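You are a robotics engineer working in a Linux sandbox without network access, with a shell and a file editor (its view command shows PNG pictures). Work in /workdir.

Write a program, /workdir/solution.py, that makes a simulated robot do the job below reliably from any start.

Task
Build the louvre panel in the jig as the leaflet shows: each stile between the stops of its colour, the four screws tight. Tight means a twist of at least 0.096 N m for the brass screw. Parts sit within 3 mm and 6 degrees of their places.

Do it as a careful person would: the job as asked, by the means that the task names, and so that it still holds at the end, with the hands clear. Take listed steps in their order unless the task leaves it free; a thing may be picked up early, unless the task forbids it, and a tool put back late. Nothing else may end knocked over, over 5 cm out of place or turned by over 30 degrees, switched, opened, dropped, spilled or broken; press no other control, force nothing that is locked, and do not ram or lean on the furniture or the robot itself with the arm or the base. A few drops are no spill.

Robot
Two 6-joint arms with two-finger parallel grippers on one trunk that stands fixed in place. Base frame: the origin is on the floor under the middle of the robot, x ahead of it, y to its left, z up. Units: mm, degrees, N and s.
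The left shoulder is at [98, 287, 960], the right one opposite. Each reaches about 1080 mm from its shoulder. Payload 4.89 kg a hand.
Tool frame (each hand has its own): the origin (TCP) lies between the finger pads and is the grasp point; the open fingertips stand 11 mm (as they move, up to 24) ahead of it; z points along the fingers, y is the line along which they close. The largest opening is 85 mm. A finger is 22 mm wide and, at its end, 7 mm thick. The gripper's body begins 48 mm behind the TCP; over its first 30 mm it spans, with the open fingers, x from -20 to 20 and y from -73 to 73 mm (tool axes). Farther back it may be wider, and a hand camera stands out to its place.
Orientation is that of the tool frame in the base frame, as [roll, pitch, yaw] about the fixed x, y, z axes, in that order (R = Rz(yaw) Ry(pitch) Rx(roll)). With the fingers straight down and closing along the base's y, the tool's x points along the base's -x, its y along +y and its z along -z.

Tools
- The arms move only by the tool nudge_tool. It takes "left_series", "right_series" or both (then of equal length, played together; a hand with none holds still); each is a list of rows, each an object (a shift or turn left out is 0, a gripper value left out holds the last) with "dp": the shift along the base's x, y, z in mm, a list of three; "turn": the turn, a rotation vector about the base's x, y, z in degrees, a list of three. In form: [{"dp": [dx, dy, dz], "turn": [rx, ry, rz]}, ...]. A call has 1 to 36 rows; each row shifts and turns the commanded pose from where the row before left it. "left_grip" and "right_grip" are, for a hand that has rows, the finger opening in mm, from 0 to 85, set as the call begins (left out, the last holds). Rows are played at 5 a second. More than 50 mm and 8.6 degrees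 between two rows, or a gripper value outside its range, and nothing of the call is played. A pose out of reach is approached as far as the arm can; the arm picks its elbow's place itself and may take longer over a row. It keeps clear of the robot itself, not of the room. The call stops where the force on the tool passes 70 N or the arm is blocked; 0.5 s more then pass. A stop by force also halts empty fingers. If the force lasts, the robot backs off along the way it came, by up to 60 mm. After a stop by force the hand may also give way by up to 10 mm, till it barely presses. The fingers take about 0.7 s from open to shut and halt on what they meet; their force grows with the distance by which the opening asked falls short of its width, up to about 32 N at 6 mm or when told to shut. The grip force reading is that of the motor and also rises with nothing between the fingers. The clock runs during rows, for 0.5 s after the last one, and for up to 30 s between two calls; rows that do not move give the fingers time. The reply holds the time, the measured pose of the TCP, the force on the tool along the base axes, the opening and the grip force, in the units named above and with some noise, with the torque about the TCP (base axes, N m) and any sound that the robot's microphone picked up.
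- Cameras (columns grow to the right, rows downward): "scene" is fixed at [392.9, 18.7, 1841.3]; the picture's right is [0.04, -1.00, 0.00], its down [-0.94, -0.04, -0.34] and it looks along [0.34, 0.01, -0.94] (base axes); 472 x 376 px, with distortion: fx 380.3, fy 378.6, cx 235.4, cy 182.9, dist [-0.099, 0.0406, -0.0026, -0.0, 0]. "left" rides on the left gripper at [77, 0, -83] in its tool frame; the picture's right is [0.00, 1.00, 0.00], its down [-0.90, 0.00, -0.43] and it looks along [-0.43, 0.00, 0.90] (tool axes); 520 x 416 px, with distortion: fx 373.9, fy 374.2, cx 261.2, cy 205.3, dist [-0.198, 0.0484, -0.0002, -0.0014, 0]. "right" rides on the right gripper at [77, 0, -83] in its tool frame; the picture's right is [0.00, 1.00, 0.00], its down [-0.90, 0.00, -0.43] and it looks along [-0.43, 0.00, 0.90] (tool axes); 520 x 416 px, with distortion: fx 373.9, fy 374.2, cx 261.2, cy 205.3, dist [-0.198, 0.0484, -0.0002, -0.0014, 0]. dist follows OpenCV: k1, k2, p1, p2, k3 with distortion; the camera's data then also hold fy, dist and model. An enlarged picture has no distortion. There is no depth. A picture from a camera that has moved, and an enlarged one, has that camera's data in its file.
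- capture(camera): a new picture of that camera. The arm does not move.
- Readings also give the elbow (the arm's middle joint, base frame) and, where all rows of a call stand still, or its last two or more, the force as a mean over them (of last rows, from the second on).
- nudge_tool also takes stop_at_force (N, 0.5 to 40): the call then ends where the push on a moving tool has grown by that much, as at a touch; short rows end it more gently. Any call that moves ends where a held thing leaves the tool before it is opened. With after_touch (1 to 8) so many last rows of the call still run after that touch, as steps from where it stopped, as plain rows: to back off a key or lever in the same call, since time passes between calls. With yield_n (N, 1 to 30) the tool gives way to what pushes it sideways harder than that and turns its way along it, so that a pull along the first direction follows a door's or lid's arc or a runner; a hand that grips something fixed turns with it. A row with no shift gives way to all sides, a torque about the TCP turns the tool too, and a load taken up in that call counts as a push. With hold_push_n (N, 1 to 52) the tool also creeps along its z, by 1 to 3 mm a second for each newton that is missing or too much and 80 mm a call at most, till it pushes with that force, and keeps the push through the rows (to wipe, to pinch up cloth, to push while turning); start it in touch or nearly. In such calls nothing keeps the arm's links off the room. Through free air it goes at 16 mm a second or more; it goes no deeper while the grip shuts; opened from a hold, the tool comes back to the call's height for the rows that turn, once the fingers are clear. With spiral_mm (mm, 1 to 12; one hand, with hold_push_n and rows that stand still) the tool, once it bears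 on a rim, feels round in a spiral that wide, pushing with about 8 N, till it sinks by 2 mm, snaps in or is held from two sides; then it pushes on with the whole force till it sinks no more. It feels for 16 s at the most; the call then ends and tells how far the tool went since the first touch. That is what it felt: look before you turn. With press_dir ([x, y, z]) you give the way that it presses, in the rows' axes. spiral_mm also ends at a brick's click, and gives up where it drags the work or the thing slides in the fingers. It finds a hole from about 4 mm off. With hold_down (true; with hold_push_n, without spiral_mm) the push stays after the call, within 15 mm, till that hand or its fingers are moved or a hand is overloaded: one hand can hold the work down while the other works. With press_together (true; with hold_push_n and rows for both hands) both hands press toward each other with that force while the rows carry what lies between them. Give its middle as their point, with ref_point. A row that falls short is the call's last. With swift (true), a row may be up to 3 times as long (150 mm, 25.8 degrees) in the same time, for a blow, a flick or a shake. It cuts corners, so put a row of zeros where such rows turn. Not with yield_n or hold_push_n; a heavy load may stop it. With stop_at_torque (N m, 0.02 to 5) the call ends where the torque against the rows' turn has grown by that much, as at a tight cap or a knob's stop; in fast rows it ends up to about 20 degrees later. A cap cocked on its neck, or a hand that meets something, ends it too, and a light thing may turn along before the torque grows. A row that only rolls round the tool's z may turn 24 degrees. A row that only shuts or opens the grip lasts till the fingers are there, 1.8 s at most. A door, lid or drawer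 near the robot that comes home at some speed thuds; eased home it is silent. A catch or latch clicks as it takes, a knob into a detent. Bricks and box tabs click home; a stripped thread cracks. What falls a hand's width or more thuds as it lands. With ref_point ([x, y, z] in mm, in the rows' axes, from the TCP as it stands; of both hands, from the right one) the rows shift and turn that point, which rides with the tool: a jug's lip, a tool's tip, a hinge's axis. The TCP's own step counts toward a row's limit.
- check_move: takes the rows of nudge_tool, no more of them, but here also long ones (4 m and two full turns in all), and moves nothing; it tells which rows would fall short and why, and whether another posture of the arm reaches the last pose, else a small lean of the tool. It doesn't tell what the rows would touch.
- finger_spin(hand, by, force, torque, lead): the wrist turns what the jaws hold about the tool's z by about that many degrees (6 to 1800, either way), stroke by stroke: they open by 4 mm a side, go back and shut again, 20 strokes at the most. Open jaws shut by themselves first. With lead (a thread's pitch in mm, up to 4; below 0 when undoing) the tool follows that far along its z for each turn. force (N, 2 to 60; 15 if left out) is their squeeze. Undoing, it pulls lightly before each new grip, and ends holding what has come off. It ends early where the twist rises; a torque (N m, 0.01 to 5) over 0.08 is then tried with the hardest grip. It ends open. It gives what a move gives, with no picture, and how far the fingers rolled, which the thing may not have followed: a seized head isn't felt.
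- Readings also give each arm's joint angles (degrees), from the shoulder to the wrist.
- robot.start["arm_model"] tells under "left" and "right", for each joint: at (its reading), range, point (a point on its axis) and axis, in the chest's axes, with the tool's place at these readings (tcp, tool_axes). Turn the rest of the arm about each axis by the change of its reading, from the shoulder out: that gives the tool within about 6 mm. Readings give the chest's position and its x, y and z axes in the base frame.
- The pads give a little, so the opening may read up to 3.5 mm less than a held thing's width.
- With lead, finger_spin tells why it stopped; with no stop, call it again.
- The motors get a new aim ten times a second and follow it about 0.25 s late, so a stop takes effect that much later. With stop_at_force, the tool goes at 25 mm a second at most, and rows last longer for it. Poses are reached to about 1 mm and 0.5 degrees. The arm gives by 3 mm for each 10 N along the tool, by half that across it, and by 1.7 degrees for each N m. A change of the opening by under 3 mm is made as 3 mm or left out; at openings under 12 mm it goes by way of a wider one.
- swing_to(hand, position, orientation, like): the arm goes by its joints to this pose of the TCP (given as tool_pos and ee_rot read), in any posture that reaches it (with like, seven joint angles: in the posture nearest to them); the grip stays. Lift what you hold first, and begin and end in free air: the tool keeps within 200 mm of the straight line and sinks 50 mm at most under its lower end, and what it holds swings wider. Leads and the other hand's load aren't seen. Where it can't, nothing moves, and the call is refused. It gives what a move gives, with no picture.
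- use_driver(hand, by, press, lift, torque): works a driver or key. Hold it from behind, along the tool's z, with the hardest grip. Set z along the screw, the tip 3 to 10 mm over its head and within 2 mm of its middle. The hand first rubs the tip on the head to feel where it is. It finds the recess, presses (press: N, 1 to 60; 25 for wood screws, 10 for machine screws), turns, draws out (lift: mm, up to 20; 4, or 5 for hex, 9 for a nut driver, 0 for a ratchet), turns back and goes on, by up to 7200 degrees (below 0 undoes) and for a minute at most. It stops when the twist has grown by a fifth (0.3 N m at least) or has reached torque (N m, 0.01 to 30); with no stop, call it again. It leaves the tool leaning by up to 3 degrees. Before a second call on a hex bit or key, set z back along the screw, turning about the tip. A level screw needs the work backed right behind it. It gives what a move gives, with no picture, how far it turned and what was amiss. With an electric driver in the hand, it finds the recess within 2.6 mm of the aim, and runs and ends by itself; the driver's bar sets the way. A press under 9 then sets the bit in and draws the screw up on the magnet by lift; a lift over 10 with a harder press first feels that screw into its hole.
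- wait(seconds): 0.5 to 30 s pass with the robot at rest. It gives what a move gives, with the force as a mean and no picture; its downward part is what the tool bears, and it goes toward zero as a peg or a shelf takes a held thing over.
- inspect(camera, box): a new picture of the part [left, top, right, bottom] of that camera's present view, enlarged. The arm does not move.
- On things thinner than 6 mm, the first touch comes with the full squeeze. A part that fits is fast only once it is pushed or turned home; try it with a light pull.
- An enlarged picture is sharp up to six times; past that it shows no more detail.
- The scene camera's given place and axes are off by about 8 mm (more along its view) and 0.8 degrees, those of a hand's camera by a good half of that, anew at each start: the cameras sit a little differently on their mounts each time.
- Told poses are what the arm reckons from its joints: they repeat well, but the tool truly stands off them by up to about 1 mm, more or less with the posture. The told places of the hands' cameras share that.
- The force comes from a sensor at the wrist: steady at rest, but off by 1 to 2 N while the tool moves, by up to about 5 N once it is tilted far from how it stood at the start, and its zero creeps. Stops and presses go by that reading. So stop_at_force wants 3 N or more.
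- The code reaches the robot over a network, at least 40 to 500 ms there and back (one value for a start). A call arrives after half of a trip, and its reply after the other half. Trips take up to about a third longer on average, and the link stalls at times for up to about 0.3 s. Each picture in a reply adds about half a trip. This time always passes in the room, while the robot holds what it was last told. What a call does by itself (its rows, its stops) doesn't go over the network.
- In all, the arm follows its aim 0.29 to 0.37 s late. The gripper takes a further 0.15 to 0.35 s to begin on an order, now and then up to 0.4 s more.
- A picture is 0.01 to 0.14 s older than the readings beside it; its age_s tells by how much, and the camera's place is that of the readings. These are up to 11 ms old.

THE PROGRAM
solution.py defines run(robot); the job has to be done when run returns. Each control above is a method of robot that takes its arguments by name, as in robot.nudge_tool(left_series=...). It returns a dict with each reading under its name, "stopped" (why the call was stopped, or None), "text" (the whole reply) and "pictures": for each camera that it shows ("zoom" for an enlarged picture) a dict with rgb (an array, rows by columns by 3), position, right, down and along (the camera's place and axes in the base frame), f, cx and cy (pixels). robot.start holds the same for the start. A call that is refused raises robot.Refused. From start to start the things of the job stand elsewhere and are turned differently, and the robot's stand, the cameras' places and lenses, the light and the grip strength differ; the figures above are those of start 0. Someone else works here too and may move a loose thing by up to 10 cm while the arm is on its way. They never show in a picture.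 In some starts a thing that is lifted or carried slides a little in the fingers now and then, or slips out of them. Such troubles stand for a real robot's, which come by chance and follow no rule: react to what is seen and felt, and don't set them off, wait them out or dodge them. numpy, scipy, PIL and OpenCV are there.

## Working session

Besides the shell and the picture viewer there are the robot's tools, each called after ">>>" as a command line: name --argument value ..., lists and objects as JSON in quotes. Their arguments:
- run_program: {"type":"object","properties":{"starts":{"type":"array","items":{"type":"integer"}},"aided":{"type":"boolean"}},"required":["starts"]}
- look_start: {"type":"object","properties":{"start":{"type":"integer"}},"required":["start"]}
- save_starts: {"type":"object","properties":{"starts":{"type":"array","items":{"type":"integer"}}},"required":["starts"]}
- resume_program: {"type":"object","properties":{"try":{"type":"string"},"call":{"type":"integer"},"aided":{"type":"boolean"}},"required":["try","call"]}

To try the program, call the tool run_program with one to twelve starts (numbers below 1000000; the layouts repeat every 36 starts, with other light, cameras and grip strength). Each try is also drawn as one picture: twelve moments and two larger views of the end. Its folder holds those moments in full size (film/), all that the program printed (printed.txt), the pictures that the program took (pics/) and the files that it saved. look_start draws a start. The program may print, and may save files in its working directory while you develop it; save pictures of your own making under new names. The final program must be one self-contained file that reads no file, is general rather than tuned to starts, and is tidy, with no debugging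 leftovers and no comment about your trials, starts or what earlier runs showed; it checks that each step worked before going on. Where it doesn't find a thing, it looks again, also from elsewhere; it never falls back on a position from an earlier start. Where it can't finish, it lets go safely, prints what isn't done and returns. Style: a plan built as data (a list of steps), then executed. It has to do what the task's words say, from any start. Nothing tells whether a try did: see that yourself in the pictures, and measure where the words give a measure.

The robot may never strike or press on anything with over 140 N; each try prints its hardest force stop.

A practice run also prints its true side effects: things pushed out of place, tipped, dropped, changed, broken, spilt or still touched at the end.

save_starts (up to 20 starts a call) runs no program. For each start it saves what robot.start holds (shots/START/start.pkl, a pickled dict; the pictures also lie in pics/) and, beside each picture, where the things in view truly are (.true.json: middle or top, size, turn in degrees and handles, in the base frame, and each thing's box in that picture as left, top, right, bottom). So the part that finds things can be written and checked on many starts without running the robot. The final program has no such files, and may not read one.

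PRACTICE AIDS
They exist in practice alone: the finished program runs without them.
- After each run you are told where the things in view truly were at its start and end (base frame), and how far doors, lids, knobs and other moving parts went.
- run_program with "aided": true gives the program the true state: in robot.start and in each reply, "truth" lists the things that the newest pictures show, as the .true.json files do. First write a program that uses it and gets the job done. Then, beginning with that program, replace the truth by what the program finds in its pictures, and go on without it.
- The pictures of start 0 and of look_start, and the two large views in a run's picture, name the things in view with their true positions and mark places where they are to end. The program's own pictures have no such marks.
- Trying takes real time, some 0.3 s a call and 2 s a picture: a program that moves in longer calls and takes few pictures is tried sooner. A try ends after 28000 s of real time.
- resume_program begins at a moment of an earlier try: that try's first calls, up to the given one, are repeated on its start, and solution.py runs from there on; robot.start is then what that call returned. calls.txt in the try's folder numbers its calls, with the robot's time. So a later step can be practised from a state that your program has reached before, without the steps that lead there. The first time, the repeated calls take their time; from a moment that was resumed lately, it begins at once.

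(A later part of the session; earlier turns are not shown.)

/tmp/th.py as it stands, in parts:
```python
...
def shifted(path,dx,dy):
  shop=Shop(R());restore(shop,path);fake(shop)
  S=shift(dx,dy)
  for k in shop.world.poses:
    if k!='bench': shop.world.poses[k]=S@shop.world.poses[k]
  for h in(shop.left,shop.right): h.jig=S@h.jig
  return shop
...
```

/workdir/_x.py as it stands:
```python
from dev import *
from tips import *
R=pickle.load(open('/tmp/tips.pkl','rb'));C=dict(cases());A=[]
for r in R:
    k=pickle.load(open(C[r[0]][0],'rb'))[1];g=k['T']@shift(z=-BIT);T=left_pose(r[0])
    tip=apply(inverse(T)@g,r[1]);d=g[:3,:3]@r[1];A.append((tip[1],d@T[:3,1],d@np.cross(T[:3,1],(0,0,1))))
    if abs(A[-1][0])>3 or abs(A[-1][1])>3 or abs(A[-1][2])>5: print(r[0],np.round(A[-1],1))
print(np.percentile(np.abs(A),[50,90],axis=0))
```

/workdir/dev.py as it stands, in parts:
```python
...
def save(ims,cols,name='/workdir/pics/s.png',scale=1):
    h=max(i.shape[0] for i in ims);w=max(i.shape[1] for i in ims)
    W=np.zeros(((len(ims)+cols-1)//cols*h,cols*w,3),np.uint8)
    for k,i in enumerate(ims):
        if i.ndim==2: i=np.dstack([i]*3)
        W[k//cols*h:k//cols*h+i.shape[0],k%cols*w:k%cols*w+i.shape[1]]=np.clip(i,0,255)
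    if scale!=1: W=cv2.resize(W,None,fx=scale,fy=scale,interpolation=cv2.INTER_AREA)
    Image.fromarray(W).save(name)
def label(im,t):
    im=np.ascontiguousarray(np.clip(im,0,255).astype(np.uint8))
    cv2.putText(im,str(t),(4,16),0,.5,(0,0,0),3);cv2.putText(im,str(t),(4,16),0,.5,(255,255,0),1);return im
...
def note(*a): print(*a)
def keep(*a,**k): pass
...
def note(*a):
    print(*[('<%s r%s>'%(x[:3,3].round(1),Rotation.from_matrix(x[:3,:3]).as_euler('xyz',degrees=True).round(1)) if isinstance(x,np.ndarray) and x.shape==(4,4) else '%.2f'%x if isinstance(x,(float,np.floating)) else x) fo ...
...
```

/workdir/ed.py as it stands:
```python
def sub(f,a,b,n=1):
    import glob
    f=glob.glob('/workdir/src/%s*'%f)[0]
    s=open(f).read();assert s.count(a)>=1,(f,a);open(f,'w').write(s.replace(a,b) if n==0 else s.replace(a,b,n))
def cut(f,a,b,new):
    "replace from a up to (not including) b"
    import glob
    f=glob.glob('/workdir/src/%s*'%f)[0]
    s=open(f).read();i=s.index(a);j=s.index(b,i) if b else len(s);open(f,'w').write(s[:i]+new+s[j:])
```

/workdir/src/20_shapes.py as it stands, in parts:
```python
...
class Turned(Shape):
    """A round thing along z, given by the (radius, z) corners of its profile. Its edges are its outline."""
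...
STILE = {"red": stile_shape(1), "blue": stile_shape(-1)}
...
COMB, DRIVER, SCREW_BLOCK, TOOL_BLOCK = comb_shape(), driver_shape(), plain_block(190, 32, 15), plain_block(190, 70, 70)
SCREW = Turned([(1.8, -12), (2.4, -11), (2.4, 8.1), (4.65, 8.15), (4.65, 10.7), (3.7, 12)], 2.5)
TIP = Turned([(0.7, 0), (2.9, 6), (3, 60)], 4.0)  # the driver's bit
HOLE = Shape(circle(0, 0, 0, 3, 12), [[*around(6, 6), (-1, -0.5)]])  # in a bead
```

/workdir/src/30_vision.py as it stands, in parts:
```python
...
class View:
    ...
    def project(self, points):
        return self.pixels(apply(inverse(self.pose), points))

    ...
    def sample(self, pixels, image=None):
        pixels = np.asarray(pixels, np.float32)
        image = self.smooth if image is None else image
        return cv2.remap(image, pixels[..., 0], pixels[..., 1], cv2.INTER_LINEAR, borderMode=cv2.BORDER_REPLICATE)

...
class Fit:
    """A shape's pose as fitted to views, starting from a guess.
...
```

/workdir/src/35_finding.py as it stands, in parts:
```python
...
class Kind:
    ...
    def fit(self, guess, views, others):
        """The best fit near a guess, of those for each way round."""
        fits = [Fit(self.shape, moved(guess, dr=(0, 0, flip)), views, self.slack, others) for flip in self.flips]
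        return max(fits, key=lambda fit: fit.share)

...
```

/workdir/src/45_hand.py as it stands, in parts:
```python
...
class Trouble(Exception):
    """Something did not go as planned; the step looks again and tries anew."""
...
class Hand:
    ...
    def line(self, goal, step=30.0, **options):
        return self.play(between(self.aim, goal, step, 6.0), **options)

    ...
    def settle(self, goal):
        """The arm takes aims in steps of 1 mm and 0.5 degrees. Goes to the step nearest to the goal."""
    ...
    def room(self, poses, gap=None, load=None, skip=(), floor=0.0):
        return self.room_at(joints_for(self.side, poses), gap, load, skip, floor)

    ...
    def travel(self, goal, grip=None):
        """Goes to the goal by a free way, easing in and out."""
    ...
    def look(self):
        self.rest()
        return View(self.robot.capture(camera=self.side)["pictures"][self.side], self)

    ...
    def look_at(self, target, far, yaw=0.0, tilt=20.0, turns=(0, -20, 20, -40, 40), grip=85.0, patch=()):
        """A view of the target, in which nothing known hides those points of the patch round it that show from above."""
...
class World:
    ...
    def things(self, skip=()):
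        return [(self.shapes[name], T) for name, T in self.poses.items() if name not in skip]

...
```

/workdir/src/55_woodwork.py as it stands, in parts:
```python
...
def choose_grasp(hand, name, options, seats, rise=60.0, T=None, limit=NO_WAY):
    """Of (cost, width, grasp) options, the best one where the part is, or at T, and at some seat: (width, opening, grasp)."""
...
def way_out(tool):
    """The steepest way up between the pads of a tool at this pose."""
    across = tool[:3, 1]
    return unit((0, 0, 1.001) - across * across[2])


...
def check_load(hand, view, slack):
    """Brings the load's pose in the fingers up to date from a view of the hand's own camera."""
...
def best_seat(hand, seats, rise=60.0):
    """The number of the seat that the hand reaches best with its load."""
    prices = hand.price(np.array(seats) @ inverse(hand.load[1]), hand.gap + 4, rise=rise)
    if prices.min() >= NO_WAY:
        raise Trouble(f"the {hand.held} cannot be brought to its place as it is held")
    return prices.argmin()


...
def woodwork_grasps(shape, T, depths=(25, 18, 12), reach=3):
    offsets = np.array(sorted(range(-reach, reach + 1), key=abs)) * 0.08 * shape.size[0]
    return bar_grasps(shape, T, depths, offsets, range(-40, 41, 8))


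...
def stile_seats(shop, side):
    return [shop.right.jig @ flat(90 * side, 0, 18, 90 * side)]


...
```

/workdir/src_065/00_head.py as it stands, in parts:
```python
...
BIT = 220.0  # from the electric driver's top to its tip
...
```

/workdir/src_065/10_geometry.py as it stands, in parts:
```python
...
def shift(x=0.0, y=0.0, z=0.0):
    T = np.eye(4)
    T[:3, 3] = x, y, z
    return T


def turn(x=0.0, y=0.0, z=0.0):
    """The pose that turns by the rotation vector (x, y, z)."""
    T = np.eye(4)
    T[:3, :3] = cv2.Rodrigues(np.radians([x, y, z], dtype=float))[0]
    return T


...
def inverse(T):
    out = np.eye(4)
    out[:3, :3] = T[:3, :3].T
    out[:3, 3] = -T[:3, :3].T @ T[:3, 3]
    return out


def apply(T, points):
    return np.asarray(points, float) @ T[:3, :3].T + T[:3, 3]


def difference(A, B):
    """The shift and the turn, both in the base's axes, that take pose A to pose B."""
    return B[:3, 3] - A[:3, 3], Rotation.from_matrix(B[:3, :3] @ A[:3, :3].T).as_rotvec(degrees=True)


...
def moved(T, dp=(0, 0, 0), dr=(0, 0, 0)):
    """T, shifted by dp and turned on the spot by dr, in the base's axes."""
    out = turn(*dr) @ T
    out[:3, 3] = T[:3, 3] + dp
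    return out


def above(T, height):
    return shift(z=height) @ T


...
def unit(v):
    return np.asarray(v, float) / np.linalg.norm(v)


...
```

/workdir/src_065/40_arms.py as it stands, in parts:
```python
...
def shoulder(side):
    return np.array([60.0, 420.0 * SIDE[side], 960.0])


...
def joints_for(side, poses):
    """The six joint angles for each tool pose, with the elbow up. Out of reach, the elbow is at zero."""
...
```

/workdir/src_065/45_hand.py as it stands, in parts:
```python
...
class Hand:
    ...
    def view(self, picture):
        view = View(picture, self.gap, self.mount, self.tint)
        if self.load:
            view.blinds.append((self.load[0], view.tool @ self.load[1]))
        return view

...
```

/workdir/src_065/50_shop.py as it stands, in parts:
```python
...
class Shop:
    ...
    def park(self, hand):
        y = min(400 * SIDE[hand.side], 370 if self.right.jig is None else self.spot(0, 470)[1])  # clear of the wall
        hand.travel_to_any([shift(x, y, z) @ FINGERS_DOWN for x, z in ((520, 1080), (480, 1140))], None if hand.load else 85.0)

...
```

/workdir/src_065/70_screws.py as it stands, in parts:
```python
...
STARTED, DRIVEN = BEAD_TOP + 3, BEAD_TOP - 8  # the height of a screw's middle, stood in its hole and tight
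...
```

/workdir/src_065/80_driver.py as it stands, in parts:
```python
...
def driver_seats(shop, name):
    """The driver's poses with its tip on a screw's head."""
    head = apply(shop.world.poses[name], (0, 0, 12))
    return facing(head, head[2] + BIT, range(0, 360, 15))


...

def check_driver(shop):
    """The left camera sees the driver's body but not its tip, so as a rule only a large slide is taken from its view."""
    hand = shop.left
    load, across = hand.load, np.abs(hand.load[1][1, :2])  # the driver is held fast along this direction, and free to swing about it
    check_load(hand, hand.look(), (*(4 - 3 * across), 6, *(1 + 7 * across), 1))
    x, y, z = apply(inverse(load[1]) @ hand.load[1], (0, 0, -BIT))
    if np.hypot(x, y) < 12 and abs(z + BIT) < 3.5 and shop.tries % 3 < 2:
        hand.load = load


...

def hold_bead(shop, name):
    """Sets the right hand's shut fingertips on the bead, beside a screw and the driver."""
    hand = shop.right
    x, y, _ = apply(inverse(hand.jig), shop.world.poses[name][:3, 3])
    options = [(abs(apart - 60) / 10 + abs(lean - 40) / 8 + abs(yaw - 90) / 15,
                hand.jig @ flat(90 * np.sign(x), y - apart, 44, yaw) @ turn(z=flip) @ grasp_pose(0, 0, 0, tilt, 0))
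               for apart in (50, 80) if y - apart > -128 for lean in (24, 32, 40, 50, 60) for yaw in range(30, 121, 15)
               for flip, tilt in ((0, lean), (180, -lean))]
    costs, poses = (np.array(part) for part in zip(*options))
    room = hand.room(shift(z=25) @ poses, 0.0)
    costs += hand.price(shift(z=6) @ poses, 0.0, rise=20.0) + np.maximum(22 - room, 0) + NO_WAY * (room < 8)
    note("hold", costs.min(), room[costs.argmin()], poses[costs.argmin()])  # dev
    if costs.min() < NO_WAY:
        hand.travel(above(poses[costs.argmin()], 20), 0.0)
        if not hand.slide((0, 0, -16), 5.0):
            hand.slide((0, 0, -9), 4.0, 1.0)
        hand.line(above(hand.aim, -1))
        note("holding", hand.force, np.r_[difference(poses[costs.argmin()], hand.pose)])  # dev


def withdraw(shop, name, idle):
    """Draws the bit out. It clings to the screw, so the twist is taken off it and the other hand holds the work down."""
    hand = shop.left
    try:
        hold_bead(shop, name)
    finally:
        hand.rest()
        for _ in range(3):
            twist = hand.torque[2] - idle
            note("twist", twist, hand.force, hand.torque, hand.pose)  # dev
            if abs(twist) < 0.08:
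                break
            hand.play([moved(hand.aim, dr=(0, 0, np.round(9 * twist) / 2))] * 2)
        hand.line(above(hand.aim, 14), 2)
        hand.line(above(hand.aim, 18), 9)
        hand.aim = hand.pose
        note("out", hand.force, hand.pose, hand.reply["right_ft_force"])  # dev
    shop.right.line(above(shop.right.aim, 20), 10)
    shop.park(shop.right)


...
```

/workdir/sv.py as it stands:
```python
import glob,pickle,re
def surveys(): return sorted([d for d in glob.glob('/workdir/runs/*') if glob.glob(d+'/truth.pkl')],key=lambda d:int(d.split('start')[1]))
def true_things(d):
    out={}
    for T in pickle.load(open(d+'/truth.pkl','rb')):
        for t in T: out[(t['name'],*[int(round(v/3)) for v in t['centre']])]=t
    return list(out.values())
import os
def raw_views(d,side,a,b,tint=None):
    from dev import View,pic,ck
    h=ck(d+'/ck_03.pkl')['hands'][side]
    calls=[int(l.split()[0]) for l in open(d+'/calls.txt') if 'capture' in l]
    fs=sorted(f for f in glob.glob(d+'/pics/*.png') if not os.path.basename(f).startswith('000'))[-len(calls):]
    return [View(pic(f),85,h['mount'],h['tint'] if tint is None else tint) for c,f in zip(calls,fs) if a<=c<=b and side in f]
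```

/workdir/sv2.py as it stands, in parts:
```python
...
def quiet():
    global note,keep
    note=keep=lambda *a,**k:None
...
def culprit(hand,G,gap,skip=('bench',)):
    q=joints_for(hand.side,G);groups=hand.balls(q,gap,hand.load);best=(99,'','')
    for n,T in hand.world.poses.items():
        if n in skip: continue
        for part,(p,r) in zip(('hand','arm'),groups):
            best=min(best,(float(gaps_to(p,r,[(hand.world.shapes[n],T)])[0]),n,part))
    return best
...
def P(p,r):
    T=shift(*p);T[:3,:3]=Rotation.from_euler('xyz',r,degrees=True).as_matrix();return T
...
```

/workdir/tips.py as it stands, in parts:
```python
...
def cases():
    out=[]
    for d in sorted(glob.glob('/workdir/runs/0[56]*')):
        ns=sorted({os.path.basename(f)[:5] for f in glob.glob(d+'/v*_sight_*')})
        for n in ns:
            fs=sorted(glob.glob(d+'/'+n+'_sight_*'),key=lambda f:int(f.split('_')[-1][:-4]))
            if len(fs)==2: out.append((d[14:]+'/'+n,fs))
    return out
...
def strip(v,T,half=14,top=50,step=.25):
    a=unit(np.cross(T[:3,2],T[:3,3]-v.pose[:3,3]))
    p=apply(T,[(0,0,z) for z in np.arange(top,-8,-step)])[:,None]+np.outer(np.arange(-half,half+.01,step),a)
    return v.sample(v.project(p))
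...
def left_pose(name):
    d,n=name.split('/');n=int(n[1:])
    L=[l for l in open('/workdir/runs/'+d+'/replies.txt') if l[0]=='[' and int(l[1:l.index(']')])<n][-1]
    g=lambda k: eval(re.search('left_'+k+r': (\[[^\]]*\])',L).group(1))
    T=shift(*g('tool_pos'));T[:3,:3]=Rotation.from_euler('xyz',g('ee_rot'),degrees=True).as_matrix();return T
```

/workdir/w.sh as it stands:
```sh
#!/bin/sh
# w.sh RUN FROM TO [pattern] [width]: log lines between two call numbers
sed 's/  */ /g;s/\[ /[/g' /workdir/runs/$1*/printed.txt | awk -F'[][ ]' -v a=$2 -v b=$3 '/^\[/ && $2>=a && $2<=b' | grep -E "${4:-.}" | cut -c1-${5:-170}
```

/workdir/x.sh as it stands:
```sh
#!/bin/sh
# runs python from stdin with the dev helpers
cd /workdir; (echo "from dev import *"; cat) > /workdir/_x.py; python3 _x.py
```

```bash
cd /workdir && python3 - <<'E'
from ed import *
cut('80','def check_driver(shop):','def hold_bead(','''def squared(held):
    """The driver's pose in the tool frame, turned so that its sides lie flat on the pads."""
    side = held[:3, :3] @ np.round(held[1, :3])
    return turn(*np.degrees(np.cross(side, (0, 1, 0)))) @ held


def check_driver(shop):
    """The left camera sees the driver's body but not its tip, so as a rule only a large slide is taken from its view."""
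    hand = shop.left
    load, across = hand.load, np.abs(hand.load[1][1, :2])  # the driver is held fast along this direction, and swings about it
    hand.load = DRIVER, squared(load[1])
    check_load(hand, hand.look(), (*(4 - 3 * across), 6, *(1 + 7 * across), 1))
    x, y, z = apply(inverse(load[1]) @ hand.load[1], (0, 0, -BIT))
    if np.hypot(x, y) < 12 and abs(z + BIT) < 3.5 and shop.tries % 3 < 2:
        hand.load = load


def standing_out(view, T):
    """How much a bit with its tip at this pose differs from what lies on either side of it."""
    across = unit(np.cross(T[:3, 2], T[:3, 3] - view.pose[:3, 3]))
    spots = apply(T, [(0, 0, z) for z in range(6, 61, 2)])[:, None] + np.outer([-4.6, -1.6, 0, 1.6, 4.6], across)
    colours = view.sample(view.project(spots))
    return np.sqrt(np.linalg.norm(colours[:, 1:4, None] - colours[:, None, ::4], axis=3).min(2)).mean()


def find_tip(views, tool, held):
    """The fit of the bit's end, sought along the arc on which it can swing. The bit mirrors its background, so its edges are faint."""
    def merit(fit):
        x, y, z = apply(inverse(tool), fit.pose[:3, 3]) - tip[:3, 3] * (1, 0, 1)
        return fit.share * np.prod([standing_out(view, fit.pose) for view in views]) / (30 + np.hypot(x, z)) / (20 + y * y)

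    tip = squared(held) @ shift(z=-BIT)
    return max((Fit(TIP, tool @ shift(y=aside) @ turn(y=swing) @ tip, views, (2.5, 2.5, 3, 1, 1, 0))
                for swing in np.linspace(-9, 9, 13) for aside in (-1.5, 1.5)), key=merit)


def sight_screw(shop, name):
    """The way from the bit's tip to the screw's head, as the right camera sees the two from three sides.

    This also shows how far the driver has swung in the fingers."""
    left, world = shop.left, shop.world
    screw, guess = world.poses[name], left.pose @ left.load[1] @ shift(z=-BIT)
    views = [shop.right.look_at(apply(screw, (0, 0, 22)), 200, yaw, 50, (0, -15, 15)) for yaw in (25, 60, 95)]
    [keep("sight", view, T=guess @ shift(z=BIT), screw=screw) for view in views]  # dev
    tip = find_tip(views, left.pose, left.load[1])
    guesses = [screw, *(above(screw, z - screw[2, 3]) for z in np.linspace(DRIVEN, STARTED, 4) if shop.tries)]
    head = max((Fit(SCREW, T, views, (2.5, 2.5, 2.5, 1, 1, 0), world.things(skip=(name,))) for T in guesses), key=lambda fit: fit.score)
    note("sight", tip.share, (inverse(guess) @ tip.pose)[:3, 3], tip.spread, head.share, difference(screw, head.pose)[0])  # dev
    if min(tip.share, head.share) < 0.5:
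        raise Trouble("the bit and the screw are not to be seen")
    if abs(head.pose[2, 3] - screw[2, 3]) > 2:
        screw[2, 3] = np.clip(head.pose[2, 3], DRIVEN, STARTED)
    thought, seen = apply(inverse(left.pose), [guess[:3, 3], tip.pose[:3, 3] + difference(head.pose, screw)[0]])
    left.load = DRIVER, turn(*np.degrees(np.cross(unit(thought), unit(seen)))) @ left.load[1]
    return apply(head.pose, (0, 0, 12)) - tip.pose[:3, 3]


def aim_driver(shop, name):
    """Brings the bit upright over a screw and sights it. Tells the hand's pose that sets the tip on the screw's head."""
    hand = shop.left
    for again in range(3):
        seats = driver_seats(shop, name)
        seats.sort(key=lambda T: (T @ inverse(hand.load[1]))[:3, 2] @ (shoulder("left") - T[:3, 3]))  # the straightest wrist first
        seat = seats[best_seat(hand, [above(seat, 2) for seat in seats], 20.0)]
        shop.park(shop.right)
        hand.travel(above(seat, 22) @ inverse(hand.load[1]))
        if not again:
            check_driver(shop)
        hand.settle(above(seat, 16) @ inverse(hand.load[1]))
        way = sight_screw(shop, name)
        if np.hypot(*way[:2]) < 10:
            return moved(hand.pose, way)
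    raise Trouble("the driver keeps swinging in the fingers")


''')
E
./x.sh <<'E'
from tips import *
R=pickle.load(open('/tmp/tips.pkl','rb'));C=dict(cases())
def one(r):
    vs,g=load(C[r[0]]);T=left_pose(r[0]);t=time.time();f=find_tip(vs,T,inverse(T)@g@shift(z=BIT))
    return r[0],r[1],(inverse(g)@f.pose)[:3,3].round(1),round(f.share,2),f.pose,time.time()-t
N=Pool(2).map(one,R);ims=[]
print(np.percentile([n[3] for n in N],[0,5,50]),N[0][5])
for n in N:
    if np.abs(n[1]-n[2]).max()>.9:
        print(*n[:4]);ims+=[label(strip(v,n[4])*1.3,n[0][9:13]) for v in load(C[n[0]])[0]]
save(ims,14)
E
```

```text
[0.54 0.63 0.76] 0.47844958305358887
053_start146/v0842 [ 1.6 -0.3 -1. ] [ 1.6 -0.2  0.1] 0.75
053_start148/v0678 [ 2.1  1.  -0.3] [1.4 0.  0.3] 0.76
053_start148/v0764 [ 1.7  1.1 -1.2] [1.6 1.  1.1] 0.86
053_start154/v0768 [-0.8 -2.3  0.1] [-0.7 -2.3 -1.6] 0.72
053_start155/v0709 [-0.8 -3.   0.5] [-0.8 -3.3 -0.6] 0.71
053_start155/v0805 [ 0.8 -3.6  0.5] [ 0.5 -4.3  1.8] 0.89
053_start157/v0769 [-0.6 -3.7 -1.6] [-0.6 -3.5  0.9] 0.63
054_start151/v0860 [-1.7 -0.2  0.5] [-2.4 -0.   1.8] 0.7
055_start153/v0738 [0.1 0.2 1.3] [ 0.2  0.4 -0.1] 0.61
057_start198/v0875 [-1.4  0.3  1.9] [-1.3  0.4  0.3] 0.85
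057_start203/v0816 [8.5 0.9 0.2] [10.4 -0.2 -0.5] 0.76
057_start203/v0864 [-0.  -1.   1.5] [-0.1 -1.   0.1] 0.78
057_start204/v0784 [ 1.5  2.4 -1.2] [1.5 2.8 0.2] 0.77
057_start204/v0811 [0.1 0.7 1.7] [-0.5  0.8 -0.5] 0.77
057_start204/v0840 [ 0.3 -0.6  1.3] [ 0.3 -0.5  0. ] 0.84
057_start210/v0729 [ 0.3 -1.2 -1. ] [-2.5 -0.1  2.2] 0.68
057_start211/v0798 [ 0.4  1.  -0.7] [0.4 1.7 0.9] 0.76
057_start214/v0765 [-2.  -0.2  1. ] [-2.1 -0.2 -0. ] 0.79
057_start215/v0908 [-1.6  0.2 -0. ] [-2.2  0.7  2. ] 0.78
061_start304/v0745 [1.2 1.8 1.6] [0.4 0.5 0.9] 0.73
061_start304/v0774 [ 0.8  0.  -0.5] [ 0.7 -0.2  0.7] 0.88
061_start305/v1144 [ 0.5 -2.3 -1. ] [ 0.5 -2.3  0.7] 0.77
063_start301/v0870 [0.5 8.7 0.7] [-0.2 10.4 -1.8] 0.78
063_start307/v1062 [ 0.5 -1.3  0.7] [ 1.3 -0.1  0.5] 0.67
063_start310/v0944 [-3.8  1.   1.9] [-1.3 -0.2  0.2] 0.65
063_start313/v0833 [-1.3  1.5  1.5] [-1.4  1.4 -0.3] 0.8
063_start313/v0861 [ 1.8  0.9 -0.5] [1.4 1.9 1.6] 0.7
063_start314/v0936 [ 2.2  1.2 -0.5] [ 1.   2.5 -0. ] 0.64
063_start316/v0811 [-1.3  0.6 -0.6] [-1.2  0.9  0.4] 0.84
064_start320/v0949 [ 0.9 -4.2  1.1] [ 4.6  0.8 -1.6] 0.74
064_start320/v0978 [-10.9   1.5   1.5] [-13.    2.8   0.5] 0.78
064_start325/v1005 [-1.5  0.1 -0.2] [-1.6 -0.3  1.7] 0.75
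064_start327/v0842 [ 1.   1.4 -0.5] [1.9 1.5 2.1] 0.65
065_start1000/v0813 [-1.8  0.3  1.2] [-2.3  0.8 -0.9] 0.74
065_start1003/v1007 [ 0.5 -0.  -0.8] [0.8 0.3 0.4] 0.82
065_start1005/v0842 [ 2.1 -1.2 -1.4] [ 1.4 -2.1 -3. ] 0.77
065_start1007/v0879 [-1.1 -0.1  0.1] [-2.5 -2.1  2. ] 0.76
065_start1009/v0910 [-1.6 -1.   1.8] [-1.4 -0.6  0.7] 0.91
065_start1010/v0744 [ 1.4 -0.5  0.5] [2.5 0.6 0.1] 0.66
065_start1010/v0774 [ 2.8 -5.9  1.8] [ 0.4 -1.5 -1. ] 0.61
065_start1010/v0811 [-17.9   7.6   1.8] [-22.8   5.2  -1. ] 0.78
065_start1010/v0827 [-17.5   8.5   1.4] [-23.7   3.9   0.3] 0.76
065_start1010/v0843 [-17.6   7.    1.8] [-22.1   4.5  -1.1] 0.74
065_start1010/v0857 [-18.3   6.7   1.1] [-23.7   4.2  -0.4] 0.81
065_start1010/v0871 [-17.    9.6   0.5] [-24.    4.3  -0.4] 0.8
065_start1010/v0885 [-18.3   6.5   0.1] [-23.4   4.    0.2] 0.78
065_start1011/v0981 [-0.1 -1.1 -0.7] [0.8 0.2 0.2] 0.71
065_start1011/v1038 [-4.4  6.6  1.3] [-8.7  1.9 -1.1] 0.6
065_start1011/v1067 [12.9 -3.2 -0.3] [19.7 -4.7 -1.1] 0.59
065_start1011/v1100 [-7.9 -0.6 -2.5] [-7.3  1.3 -0.5] 0.62
```

View /workdir/pics/s.png

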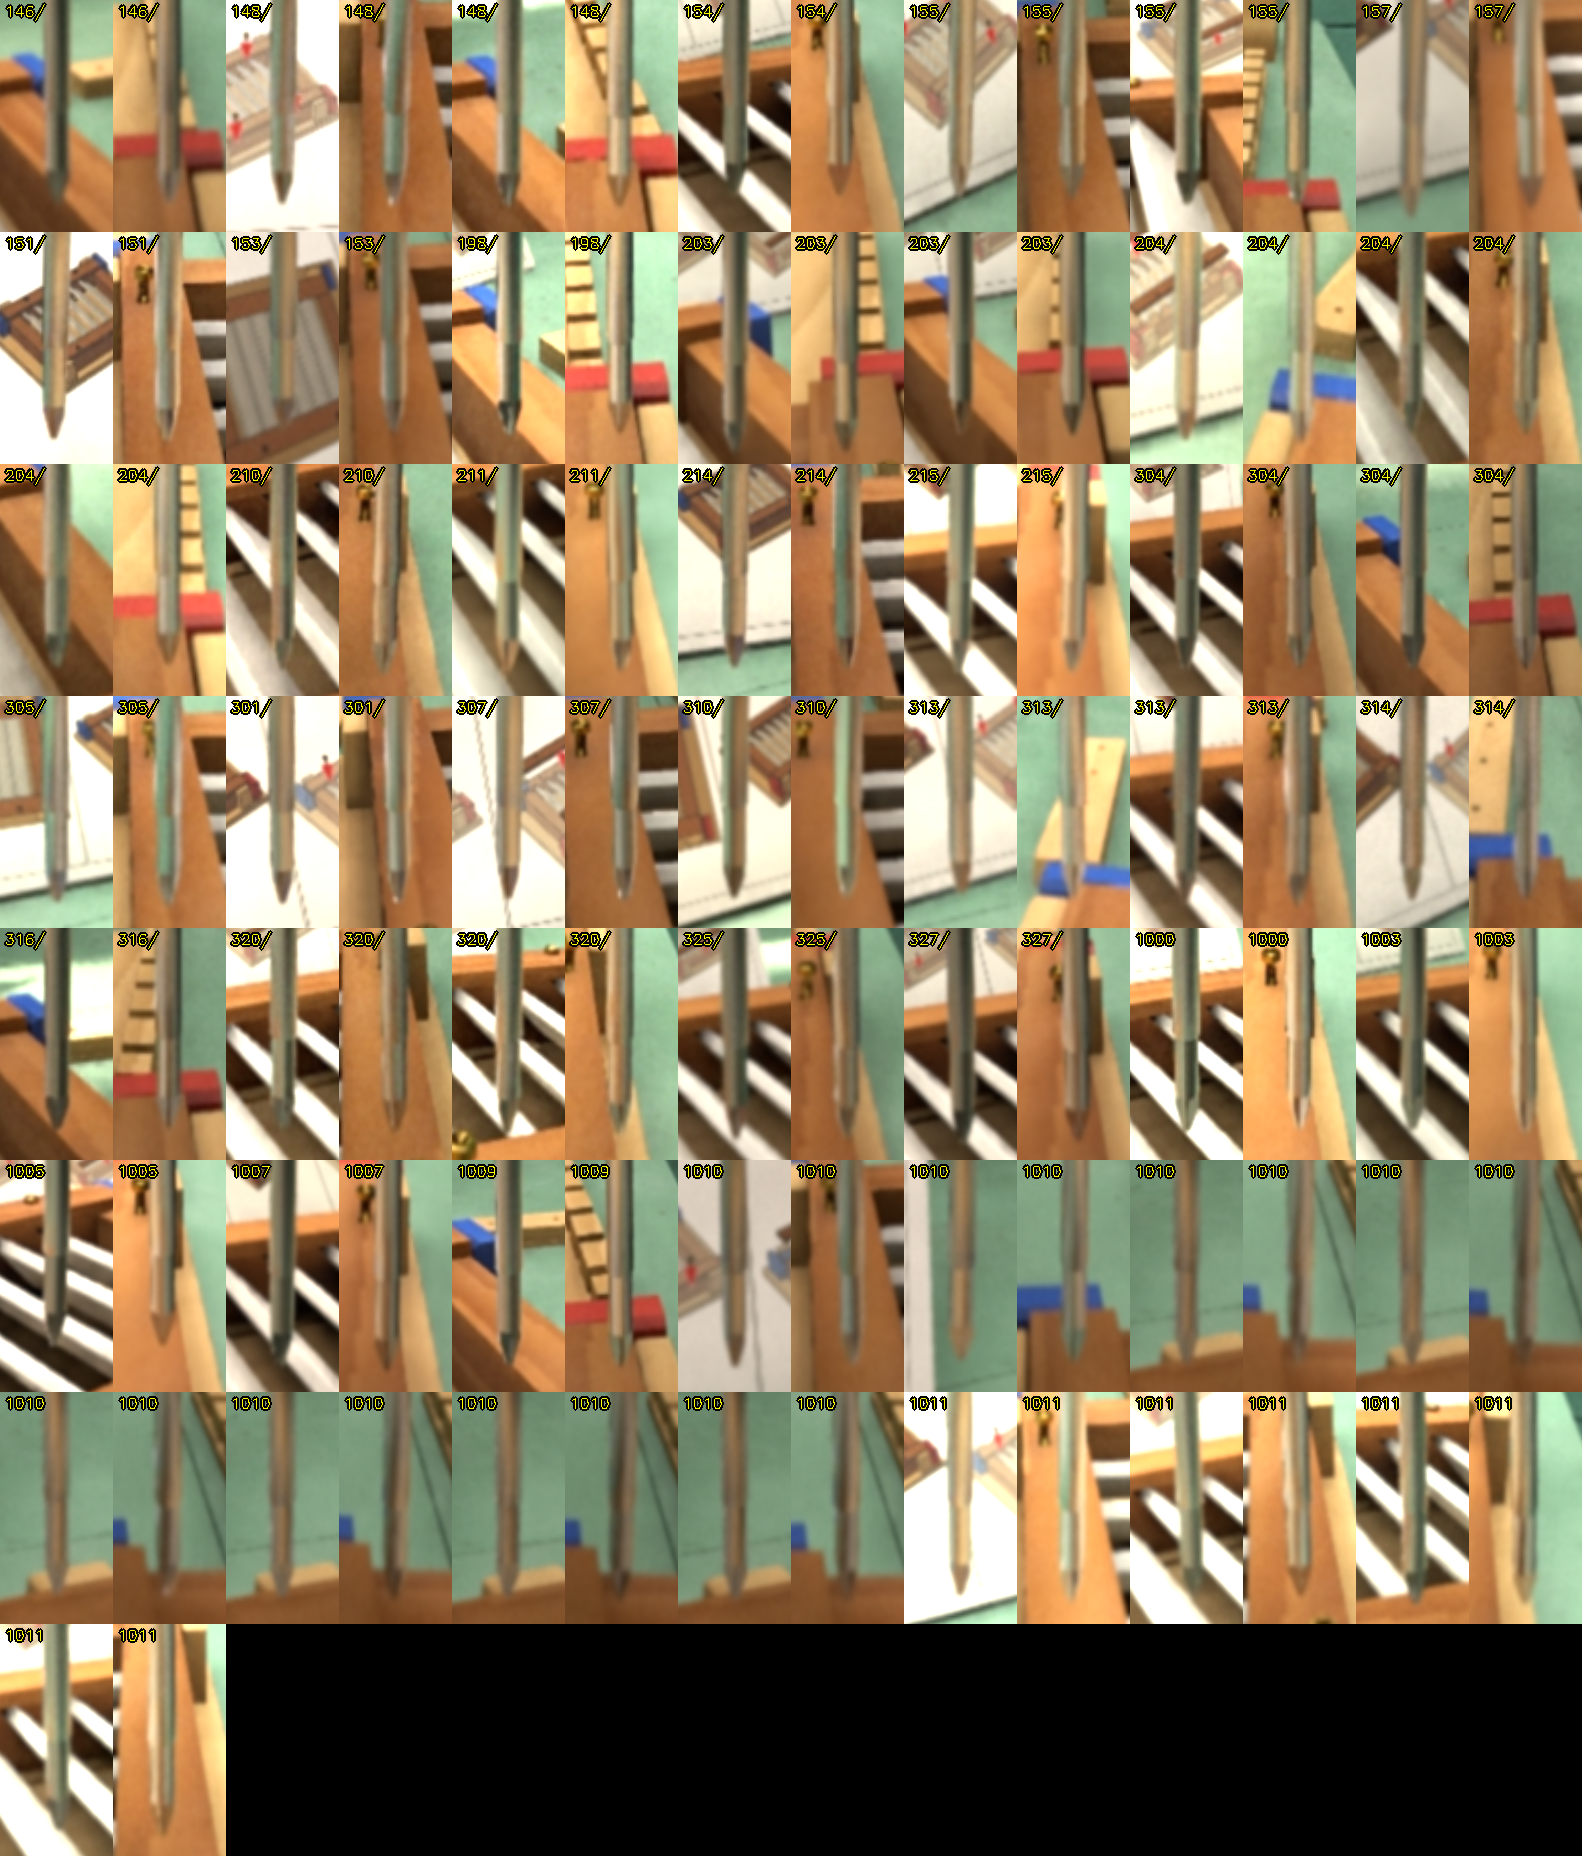

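```bash
cd /workdir && ./x.sh <<'E'
from tips import *
R=pickle.load(open('/tmp/tips.pkl','rb'));C=dict(cases())
def one(r):
    vs,g=load(C[r[0]]);T=left_pose(r[0]);f=find_tip(vs,T,inverse(T)@g@shift(z=BIT))
    out=[]
    for v in vs:
        s=strip(v,f.pose,6,70,.2);e=np.linalg.norm(np.gradient(s,axis=1),axis=2);out.append(e/(e.mean(1,keepdims=True)+.5))
    return out
A=np.array(Pool(2).map(one,R[::2]));u=np.arange(-6,6.01,.2);z=np.arange(70,-8,-.2)
for k in(0,1):
    m=A[:,k].mean(0)
    print([(a,round(u[:30][m[abs(z-a)<.9].mean(0)[:30].argmax()],1).item(),round(u[31:][m[abs(z-a)<.9].mean(0)[31:].argmax()],1).item()) for a in(0,2,4,6,8,12,16,20,24,30,40,50,58,66)])
E
```

```text
[(0, -1.0, 1.2), (2, -1.4, 1.6), (4, -2.0, 2.2), (6, -2.4, 2.8), (8, -2.8, 2.8), (12, -3.0, 3.0), (16, -3.0, 3.0), (20, -3.0, 3.0), (24, -3.2, 3.2), (30, -3.2, 3.2), (40, -3.2, 3.4), (50, -3.2, 3.4), (58, -3.2, 3.4), (66, -3.0, 3.6)]
[(0, -1.0, 0.8), (2, -1.6, 1.4), (4, -2.2, 2.0), (6, -2.8, 2.8), (8, -2.8, 2.8), (12, -2.8, 2.8), (16, -2.8, 2.8), (20, -2.8, 2.8), (24, -3.2, 3.0), (30, -3.2, 3.0), (40, -3.0, 3.0), (50, -3.0, 3.0), (58, -3.2, 3.0), (66, -3.2, 2.8)]
```

```bash
cd /workdir && python3 - <<'E'
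from ed import *
sub('20','TIP = Turned([(0.7, 0), (2.9, 6), (3, 60)], 4.0)','TIP = Turned([(0.8, 0), (2.85, 6.2), (2.9, 22), (3.2, 22.3), (3.2, 60)], 4.0)')
sub('80','''    withdraw(shop, name, idle)
    if not tight or''','''    if not tight:
        hand.line(above(hand.aim, 4), 2)  # so that the driver stops running
    withdraw(shop, name, idle)
    if not tight or''')
E
./x.sh <<'E'
from tips import *
R=pickle.load(open('/tmp/tips.pkl','rb'));C=dict(cases())
def one(r):
    vs,g=load(C[r[0]]);T=left_pose(r[0]);f=find_tip(vs,T,inverse(T)@g@shift(z=BIT))
    return r[0],r[1],(inverse(g)@f.pose)[:3,3].round(1),round(f.share,2),apply(inverse(T),f.pose[:3,3])[1]
N=Pool(2).map(one,R)
print(np.percentile([n[3] for n in N],[0,5,50]),np.percentile([abs(n[4]) for n in N],[50,90,99,100]),np.median(np.abs([n[2] for n in N]),0))
for n in N:
    if np.abs(n[1]-n[2])[:2].max()>1.4: print(*n[:4])
E
```

```text
[0.55 0.72 0.84] [0.64 1.54 2.14 2.93] [0.8 0.6 0.5]
053_start154/v0768 [-0.8 -2.3  0.1] [-0.1 -0.5 -0.1] 0.78
057_start203/v0816 [8.5 0.9 0.2] [10.5  0.1 -0.5] 0.85
057_start210/v0729 [ 0.3 -1.2 -1. ] [-2.3 -0.3  2.1] 0.74
063_start310/v0944 [-3.8  1.   1.9] [-1.5 -0.1  0.5] 0.78
063_start314/v0936 [ 2.2  1.2 -0.5] [ 0.9  2.6 -0.5] 0.81
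063_start316/v0783 [-1.6 -2.1  0.7] [-0.7 -0.4  0.3] 0.75
064_start320/v0949 [ 0.9 -4.2  1.1] [ 4.5  0.8 -1.7] 0.8
064_start320/v0978 [-10.9   1.5   1.5] [-12.8   2.9   0.4] 0.89
065_start1005/v0842 [ 2.1 -1.2 -1.4] [ 0.  -1.2  0.7] 0.78
065_start1007/v0879 [-1.1 -0.1  0.1] [-2.6 -2.   2.1] 0.77
065_start1010/v0774 [ 2.8 -5.9  1.8] [ 0.3 -1.5 -1.2] 0.77
065_start1010/v0811 [-17.9   7.6   1.8] [-23.2   5.1  -1.1] 0.84
065_start1010/v0827 [-17.5   8.5   1.4] [-23.2   4.1   0.2] 0.81
065_start1010/v0843 [-17.6   7.    1.8] [-22.    4.5  -0.6] 0.76
065_start1010/v0857 [-18.3   6.7   1.1] [-23.7   4.1  -0.5] 0.86
065_start1010/v0871 [-17.    9.6   0.5] [-23.9   4.3  -0.4] 0.84
065_start1010/v0885 [-18.3   6.5   0.1] [-23.9   4.1   0.1] 0.84
065_start1011/v1038 [-4.4  6.6  1.3] [-9.1  0.7  1.5] 0.55
065_start1011/v1067 [12.9 -3.2 -0.3] [19.6 -4.9  0.9] 0.69
```

```bash
cd /workdir && ./w.sh 065_start1003 124 152 'grasp|gripped|load|refit|TROUBLE|found blue' 170;  ./w.sh 065_start1003 301 325 'grasp|gripped|load|refit|TROUBLE|found blue' 170; cat z.sh; cat sim_w.py | head -70
```

```text
[124 205] TROUBLE lay the blue stile the blue stile has slipped out of the right hand None None
[148 247] refit blue stile 0.79 0.76 <[852.4 -50.4 774.2] r[14.9 -0. 89.8]> [-0.05 0.03 0.61 -0.03 0.25 -0.02]
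[148 247] grasp blue stile 2.97 30.00 40.00 <[-4.3 0. 18.8] r[180. 16. 180.]>
[150 249] TROUBLE lay the blue stile no free way for the right hand None None
[304 535] refit blue stile 0.78 0.75 <[852.3 -50.2 774. ] r[14.9 -0. 89.8]> [-0.25 0.33 0.1 -0.03 0.26 -0.04]
[304 535] grasp blue stile 9.40 30.00 40.00 <[56.5 0. 18.9] r[180. 32. 180.]>
[308 542] refit blue stile 0.91 0.80 <[852.2 -50.8 773.5] r[14.9 -0.1 89.7]> [-0.1 -0.62 -0.57 0.02 -0.01 -0.04]
[313 550] gripped 30.00 [0.79 -1.53 -0.56] [1.13 0.34 0.19 0.07 0.15 0.2 ]
[319 557] load 30.00 0.99 0.98 [-0.27 0.26 0.67 0.31 -0.08 -0.2 ]
#!/bin/sh
# python from stdin with sv2.py (replay/check/world/pmap over the survey runs)
cd /workdir; (echo "exec(open('/workdir/sv2.py').read())"; cat) > /workdir/_z.py; OMP_NUM_THREADS=1 OPENBLAS_NUM_THREADS=1 python3 _z.py
ORDER=['red stile','blue stile','rail 1','rail 2',*SLATS,'bead 1','bead 2']
SEAT={'red stile':(stile_seats,-1),'blue stile':(stile_seats,1),'rail 1':(rail_seats,1),'rail 2':(rail_seats,-1),'bead 1':(bead_seats,1),'bead 2':(bead_seats,-1)}
def stage(d,name):
    shop=world(d);W=shop.world;B=built(d).world
    for n in ORDER[:ORDER.index(name)]: W.put(n,B.shapes[n],B.poses[n]);shop.seated.add(n)
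    for n in WOODWORK:
        if n not in shop.seated and n in W.poses and apply(inverse(shop.right.jig),W.poses[n][:3,3])[1]>-150: W.poses[n]=shop.right.jig@flat(60,-720,-8,0)
    shop.jig_cleared=True;shop.park(shop.right);shop.park(shop.left)
    return shop
def rest_on(G,shape,xy,yaw,roll):
    R_=turn(x=roll);L,w,h=np.abs(R_[:3,:3]@shape.size)
    s=np.linspace(-L/2,L/2,40);F=flat(*xy,0,yaw)
    H=G(apply(F,np.array([[(a,b,0) for b in np.linspace(-w/2,w/2,7)] for a in s])));prof=H.max(1)
    ks=np.linspace(-.45,.45,181);z=(prof[None]-ks[:,None]*s).max(1);k=ks[np.argmin(z+1e-3*np.abs(ks))]
    touch=H>z.min()+k*s[:,None]-1.5
    if not(touch[:,:3].any() and touch[:,4:].any()): return None
    return shift(z=z.min())@F@turn(y=-np.degrees(np.arctan(k)))@shift(z=h/2)@R_
def fall(shop,name,rng):
    W=shop.world;T0=W.poses.pop(name);shape=W.shapes[name];G=Relief(W.on_bench(),shop.spot(0,-200 if name in WOODWORK else 150),560)
    to=shop.spot(0,0)[:2] if name in SLATS else SEAT[name][0](shop,SEAT[name][1])[0][:2,3]
    for _ in range(999):
        u=rng.choice([0,rng.random()**1.5]);xy=T0[:2,3]+u*(to-T0[:2,3])+rng.normal(0,(10,20))
        yaw=yaw_of(T0)+u*rng.choice([-90,90])+rng.normal(0,6)
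        roll=rng.choice([90,270] if name in SLATS else [0,180] if 'bead' in name else [0,90,270,180])
        T=rest_on(G,shape,xy,yaw,roll)
        nb=[n for n in SLATS if n in W.poses and n not in shop.seated]
        if name in SLATS and nb and rng.random()<.3:
            N=min((W.poses[n] for n in nb),key=lambda N:distance(N,T0)[0]);sg=np.sign(apply(inverse(N),T0[:3,3])[1]);a=np.radians(rng.uniform(15,60))
            return flat(*N[:2,3],BENCH+22,yaw_of(N))@shift(rng.normal(0,6),sg*(3.4+23.5*np.tan(a) if 23.5/np.cos(a)<37.4 else 3.4+37.4*np.sin(a)),0)@turn(x=sg*np.degrees(a))@shift(0,sg*3.4,18.7)
        if T is not None: return T
class Green:
    def __init__(s,views,z,centre,*a): s.x=centre[0]-190
    def at(s,hue,pts): return 1.0*(pts[...,0]>s.x)
def sim(a):
    d,seed=a
    global note,check_load,Plan,push_along,watch_load
    quiet();rng=np.random.default_rng(seed);name=str(rng.choice(NAMES));shop=stage(d,name);W=shop.world;log=[]
    if name not in W.poses: return None
    T0=fall(shop,name,rng)
    if T0 is None: return None
    W.poses[name]=T0;Plan=Green;shop.overview=lambda *a:[]
    def nt(*a):
        if a[0]=='grasp' and a[2]<100 and a[3:]: wid[0]=a[3] if a[3]==round(a[3]) else 7
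        if a[0] in('TURN','PUSH'): log.append(a[0]+'%.0f'%a[1])
        if a[0]=='PUSH' and a[1]<NO_WAY: W.poses[name]=shift(*50*a[3])@W.poses[name]
        if a[0]=='set down': log.append('down')
    note=nt;wid=[0];check_load=lambda *a:None;W.refit=lambda *a:True
    watch_load=lambda hand,far,yaw,tilt:(hand.other.look_at((hand.pose@hand.load[1])[:3,3],far,yaw,tilt,(0,15,-15,30,-30),grip=50.),hand.pose@hand.load[1])
    def locate(hand,n,s):
        T=W.poses[n];hand.look_at(T[:3,3],260,(yaw_of(T)+90*(1+(n in WOODWORK)))%180-90,15,(0,180,-180,-30,30,-60,60,-90,90))
        if W.shapes[n] in(BEAD,SLAT) and T[2,2]<0: W.poses[n]=T@turn(x=180)
        return W.poses[n]
    shop.locate=locate
    for h in(shop.left,shop.right):
        h.look=lambda:None;h.rest=lambda *a:None;h.force=np.zeros(3)
        def grip(o,h=h): h.gap=(h.gap-15 if h.other.held else wid[0]) if o==0 and h.gap<60 else o
        h.grip=grip
    for shop.tries in range(4):
        try:
            if name in SLATS:
                if not shop.left.held: pick_slat(shop,name)
                hand_over(shop,15)
            else:
                for holder in (shop.right, shop.left):
                    if holder.held: shop.park(holder.other);lay_aside(shop, holder, name, SEAT[name][0](shop,SEAT[name][1]) if holder is shop.right else ())
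                seats=SEAT[name][0](shop,SEAT[name][1]);pick_woodwork(shop,name,seats);h=shop.right
                h.travel(above(seats[best_seat(h,seats)]@inverse(h.load[1]),62))
            log.append('OK');break
        except Trouble as t: log.append(str(t)[:26])
    return d[-2:],seed,name,pp(inverse(shop.right.jig)@T0),log
```

```bash
cd /workdir; grep -n "^def \|^class " sv2.py dev.py | cut -c1-110; grep -n -A16 "^def world_at" dev.py;  grep -n -A12 "^def world(" sv2.py
```

```text
sv2.py:5:def pic(path):
sv2.py:7:def replay(d,quiet=True):
sv2.py:25:def check(d):
sv2.py:36:def world(d):
sv2.py:39:def pmap(f,items):
sv2.py:42:def built(d):
sv2.py:50:def quiet():
sv2.py:53:def by(n): return [d for d in surveys() if d.endswith('start%d'%n)][0]
sv2.py:54:def culprit(hand,G,gap,skip=('bench',)):
sv2.py:62:def P(p,r):
sv2.py:64:def at_call(run,n,side):
dev.py:5:def draw(view,things,scale=1,gamma=1,others=(),im=None):
dev.py:15:def save(ims,cols,name='/workdir/pics/s.png',scale=1):
dev.py:23:def label(im,t):
dev.py:26:def edge_offsets(shape,pairs,width=2.5):
dev.py:42:def param_fit(build,p0,T0,stations,others=(),iters=4,free=(1,1,1,.01,.01,1),cam=(.5,.5,.5,.08,.08,.0
dev.py:66:def load(run):
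dev.py:69:def mkview(d,mount=np.eye(4),tint=(1,1,1)):
dev.py:72:def setup(s):
dev.py:78:def kept(path):
dev.py:83:def note(*a): print(*a)
dev.py:84:def keep(*a,**k): pass
dev.py:85:def pic(path):
dev.py:87:def ck(path): return pickle.load(open(glob.glob(path)[0],'rb'))
dev.py:88:def world_at(path):
dev.py:96:def note(*a):
dev.py:98:def views_of(run,ckn,side,a,b,gap=85):
dev.py:102:def views_of(run,ckn,side,a,b,gap=85):
dev.py:109:def ray(self, pixel):
88:def world_at(path):
89-    d=ck(path);W={}
90-    for k,T in d['poses'].items():
91-        v=d['shapes'][k]
92-        if isinstance(v,str): s=eval(v)
93-        else: s=Shape.__new__(Shape);s.__dict__.update(v)
94-        W[k]=(s,T)
95-    return W
96-def note(*a):
97-    print(*[('<%s r%s>'%(x[:3,3].round(1),Rotation.from_matrix(x[:3,:3]).as_euler('xyz',degrees=True).round(1)) if isinstance(x,np.ndarray) and x.shape==(4,4) else '%.2f'%x if isinstance(x,(float,np.floating)) else x) for x in a])
98-def views_of(run,ckn,side,a,b,gap=85):
99-    h=ck('runs/%s/ck_%02d.pkl'%(run,ckn))['hands'][side]
100-    fs=[f for f in sorted(glob.glob('runs/%s/pics/*_%s.png'%(run,side))) if a<=int(os.path.basename(f).split('_')[0])<=b]
101-    return [View(pic(f),gap,h['mount'],h['tint']) for f in fs]
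102-def views_of(run,ckn,side,a,b,gap=85):
103-    "hand pictures between two call numbers (full runs only)"
104-    h=ck('runs/%s/ck_%02d.pkl'%(run,ckn))['hands'][side]
36:def world(d):
37-    shop=shifted(d+'/ck_03.pkl',0,0);S,P=pickle.load(open(d+'/redo.pkl','rb'))
38-    shop.world.poses=P;shop.world.shapes={k:unnamed(v) for k,v in S.items()};shop.world.lost={};return shop
39-def pmap(f,items):
40-    import multiprocessing as mp
41-    with mp.get_context('fork').Pool(min(8,os.cpu_count())) as p: return p.map(f,items,1)
42-def built(d):
43-    "fake shop with the panel built"
44-    shop=world(d);W=shop.world;j=shop.right.jig
45-    for n in SLATS: W.drop(n)
46-    for n,s,T in(('red stile',STILE['red'],flat(-90,0,18,-90)),('blue stile',STILE['blue'],flat(90,0,18,90)),('rail 1',RAIL,flat(0,120,18,0)),('rail 2',RAIL,flat(0,-120,18,0)),('bead 1',BEAD,flat(90,0,40,90)),('bead 2',BEAD,flat(-90,0,40,-90))): W.put(n,s,j@T)
47-    for n,y in zip(SLATS,range(80,-81,-32)): W.put(n,SLAT,j@shift(0,y,19)@turn(x=45))
48-    shop.seated=set(WOODWORK+SLATS);shop.park(shop.right);shop.park(shop.left)
```

```bash
cd /workdir && sed -n 54,70p sv2.py; ./z.sh <<'E'
shop=shifted('runs/065_start1003/ck_04.pkl',0,0);W=shop.world;h=shop.right;quiet()
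T=P((852.4,-50.4,774.2),(14.9,0,89.8));W.poses['blue stile']=T
c=choose_grasp(h,'blue stile',woodwork_grasps(STILE['blue'],T),stile_seats(shop,1));G=T@c[2]
for X in(G,above(G,60),moved(G,60*way_out(G))): print(h.room([X],40.,skip=('blue stile',)),joints_for('right',X),culprit(h,X,40.))
E
```

```text
def culprit(hand,G,gap,skip=('bench',)):
    q=joints_for(hand.side,G);groups=hand.balls(q,gap,hand.load);best=(99,'','')
    for n,T in hand.world.poses.items():
        if n in skip: continue
        for part,(p,r) in zip(('hand','arm'),groups):
            best=min(best,(float(gaps_to(p,r,[(hand.world.shapes[n],T)])[0]),n,part))
    return best
import re
def P(p,r):
    T=shift(*p);T[:3,:3]=Rotation.from_euler('xyz',r,degrees=True).as_matrix();return T
def at_call(run,n,side):
    "(pose, gap) of a hand after the last nudge up to call n"
    l=[l for l in open(glob.glob('/workdir/runs/%s*'%run)[0]+'/replies.txt') if int(l[1:l.index(']')])<=n][-1]
    g=lambda k:eval(re.search(side+'_'+k+r': (\[.*?\]|[\d.]+)',l).group(1))
    return P(g('tool_pos'),g('ee_rot')),g('finger_gap')
[10.01] [[ 10.7   74.31  21.19  83.91  71.49 -78.89]] (4.799999237060547, 'blue stile', 'hand')
[70.01] [[ 10.7   73.62  13.82  75.85  71.49 -78.89]] (34.262203216552734, 'blue stile', 'hand')
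[-99.] [[ 10.51  80.55   0.    68.9   71.53 -79.08]] (32.903167724609375, 'blue stile', 'hand')
```

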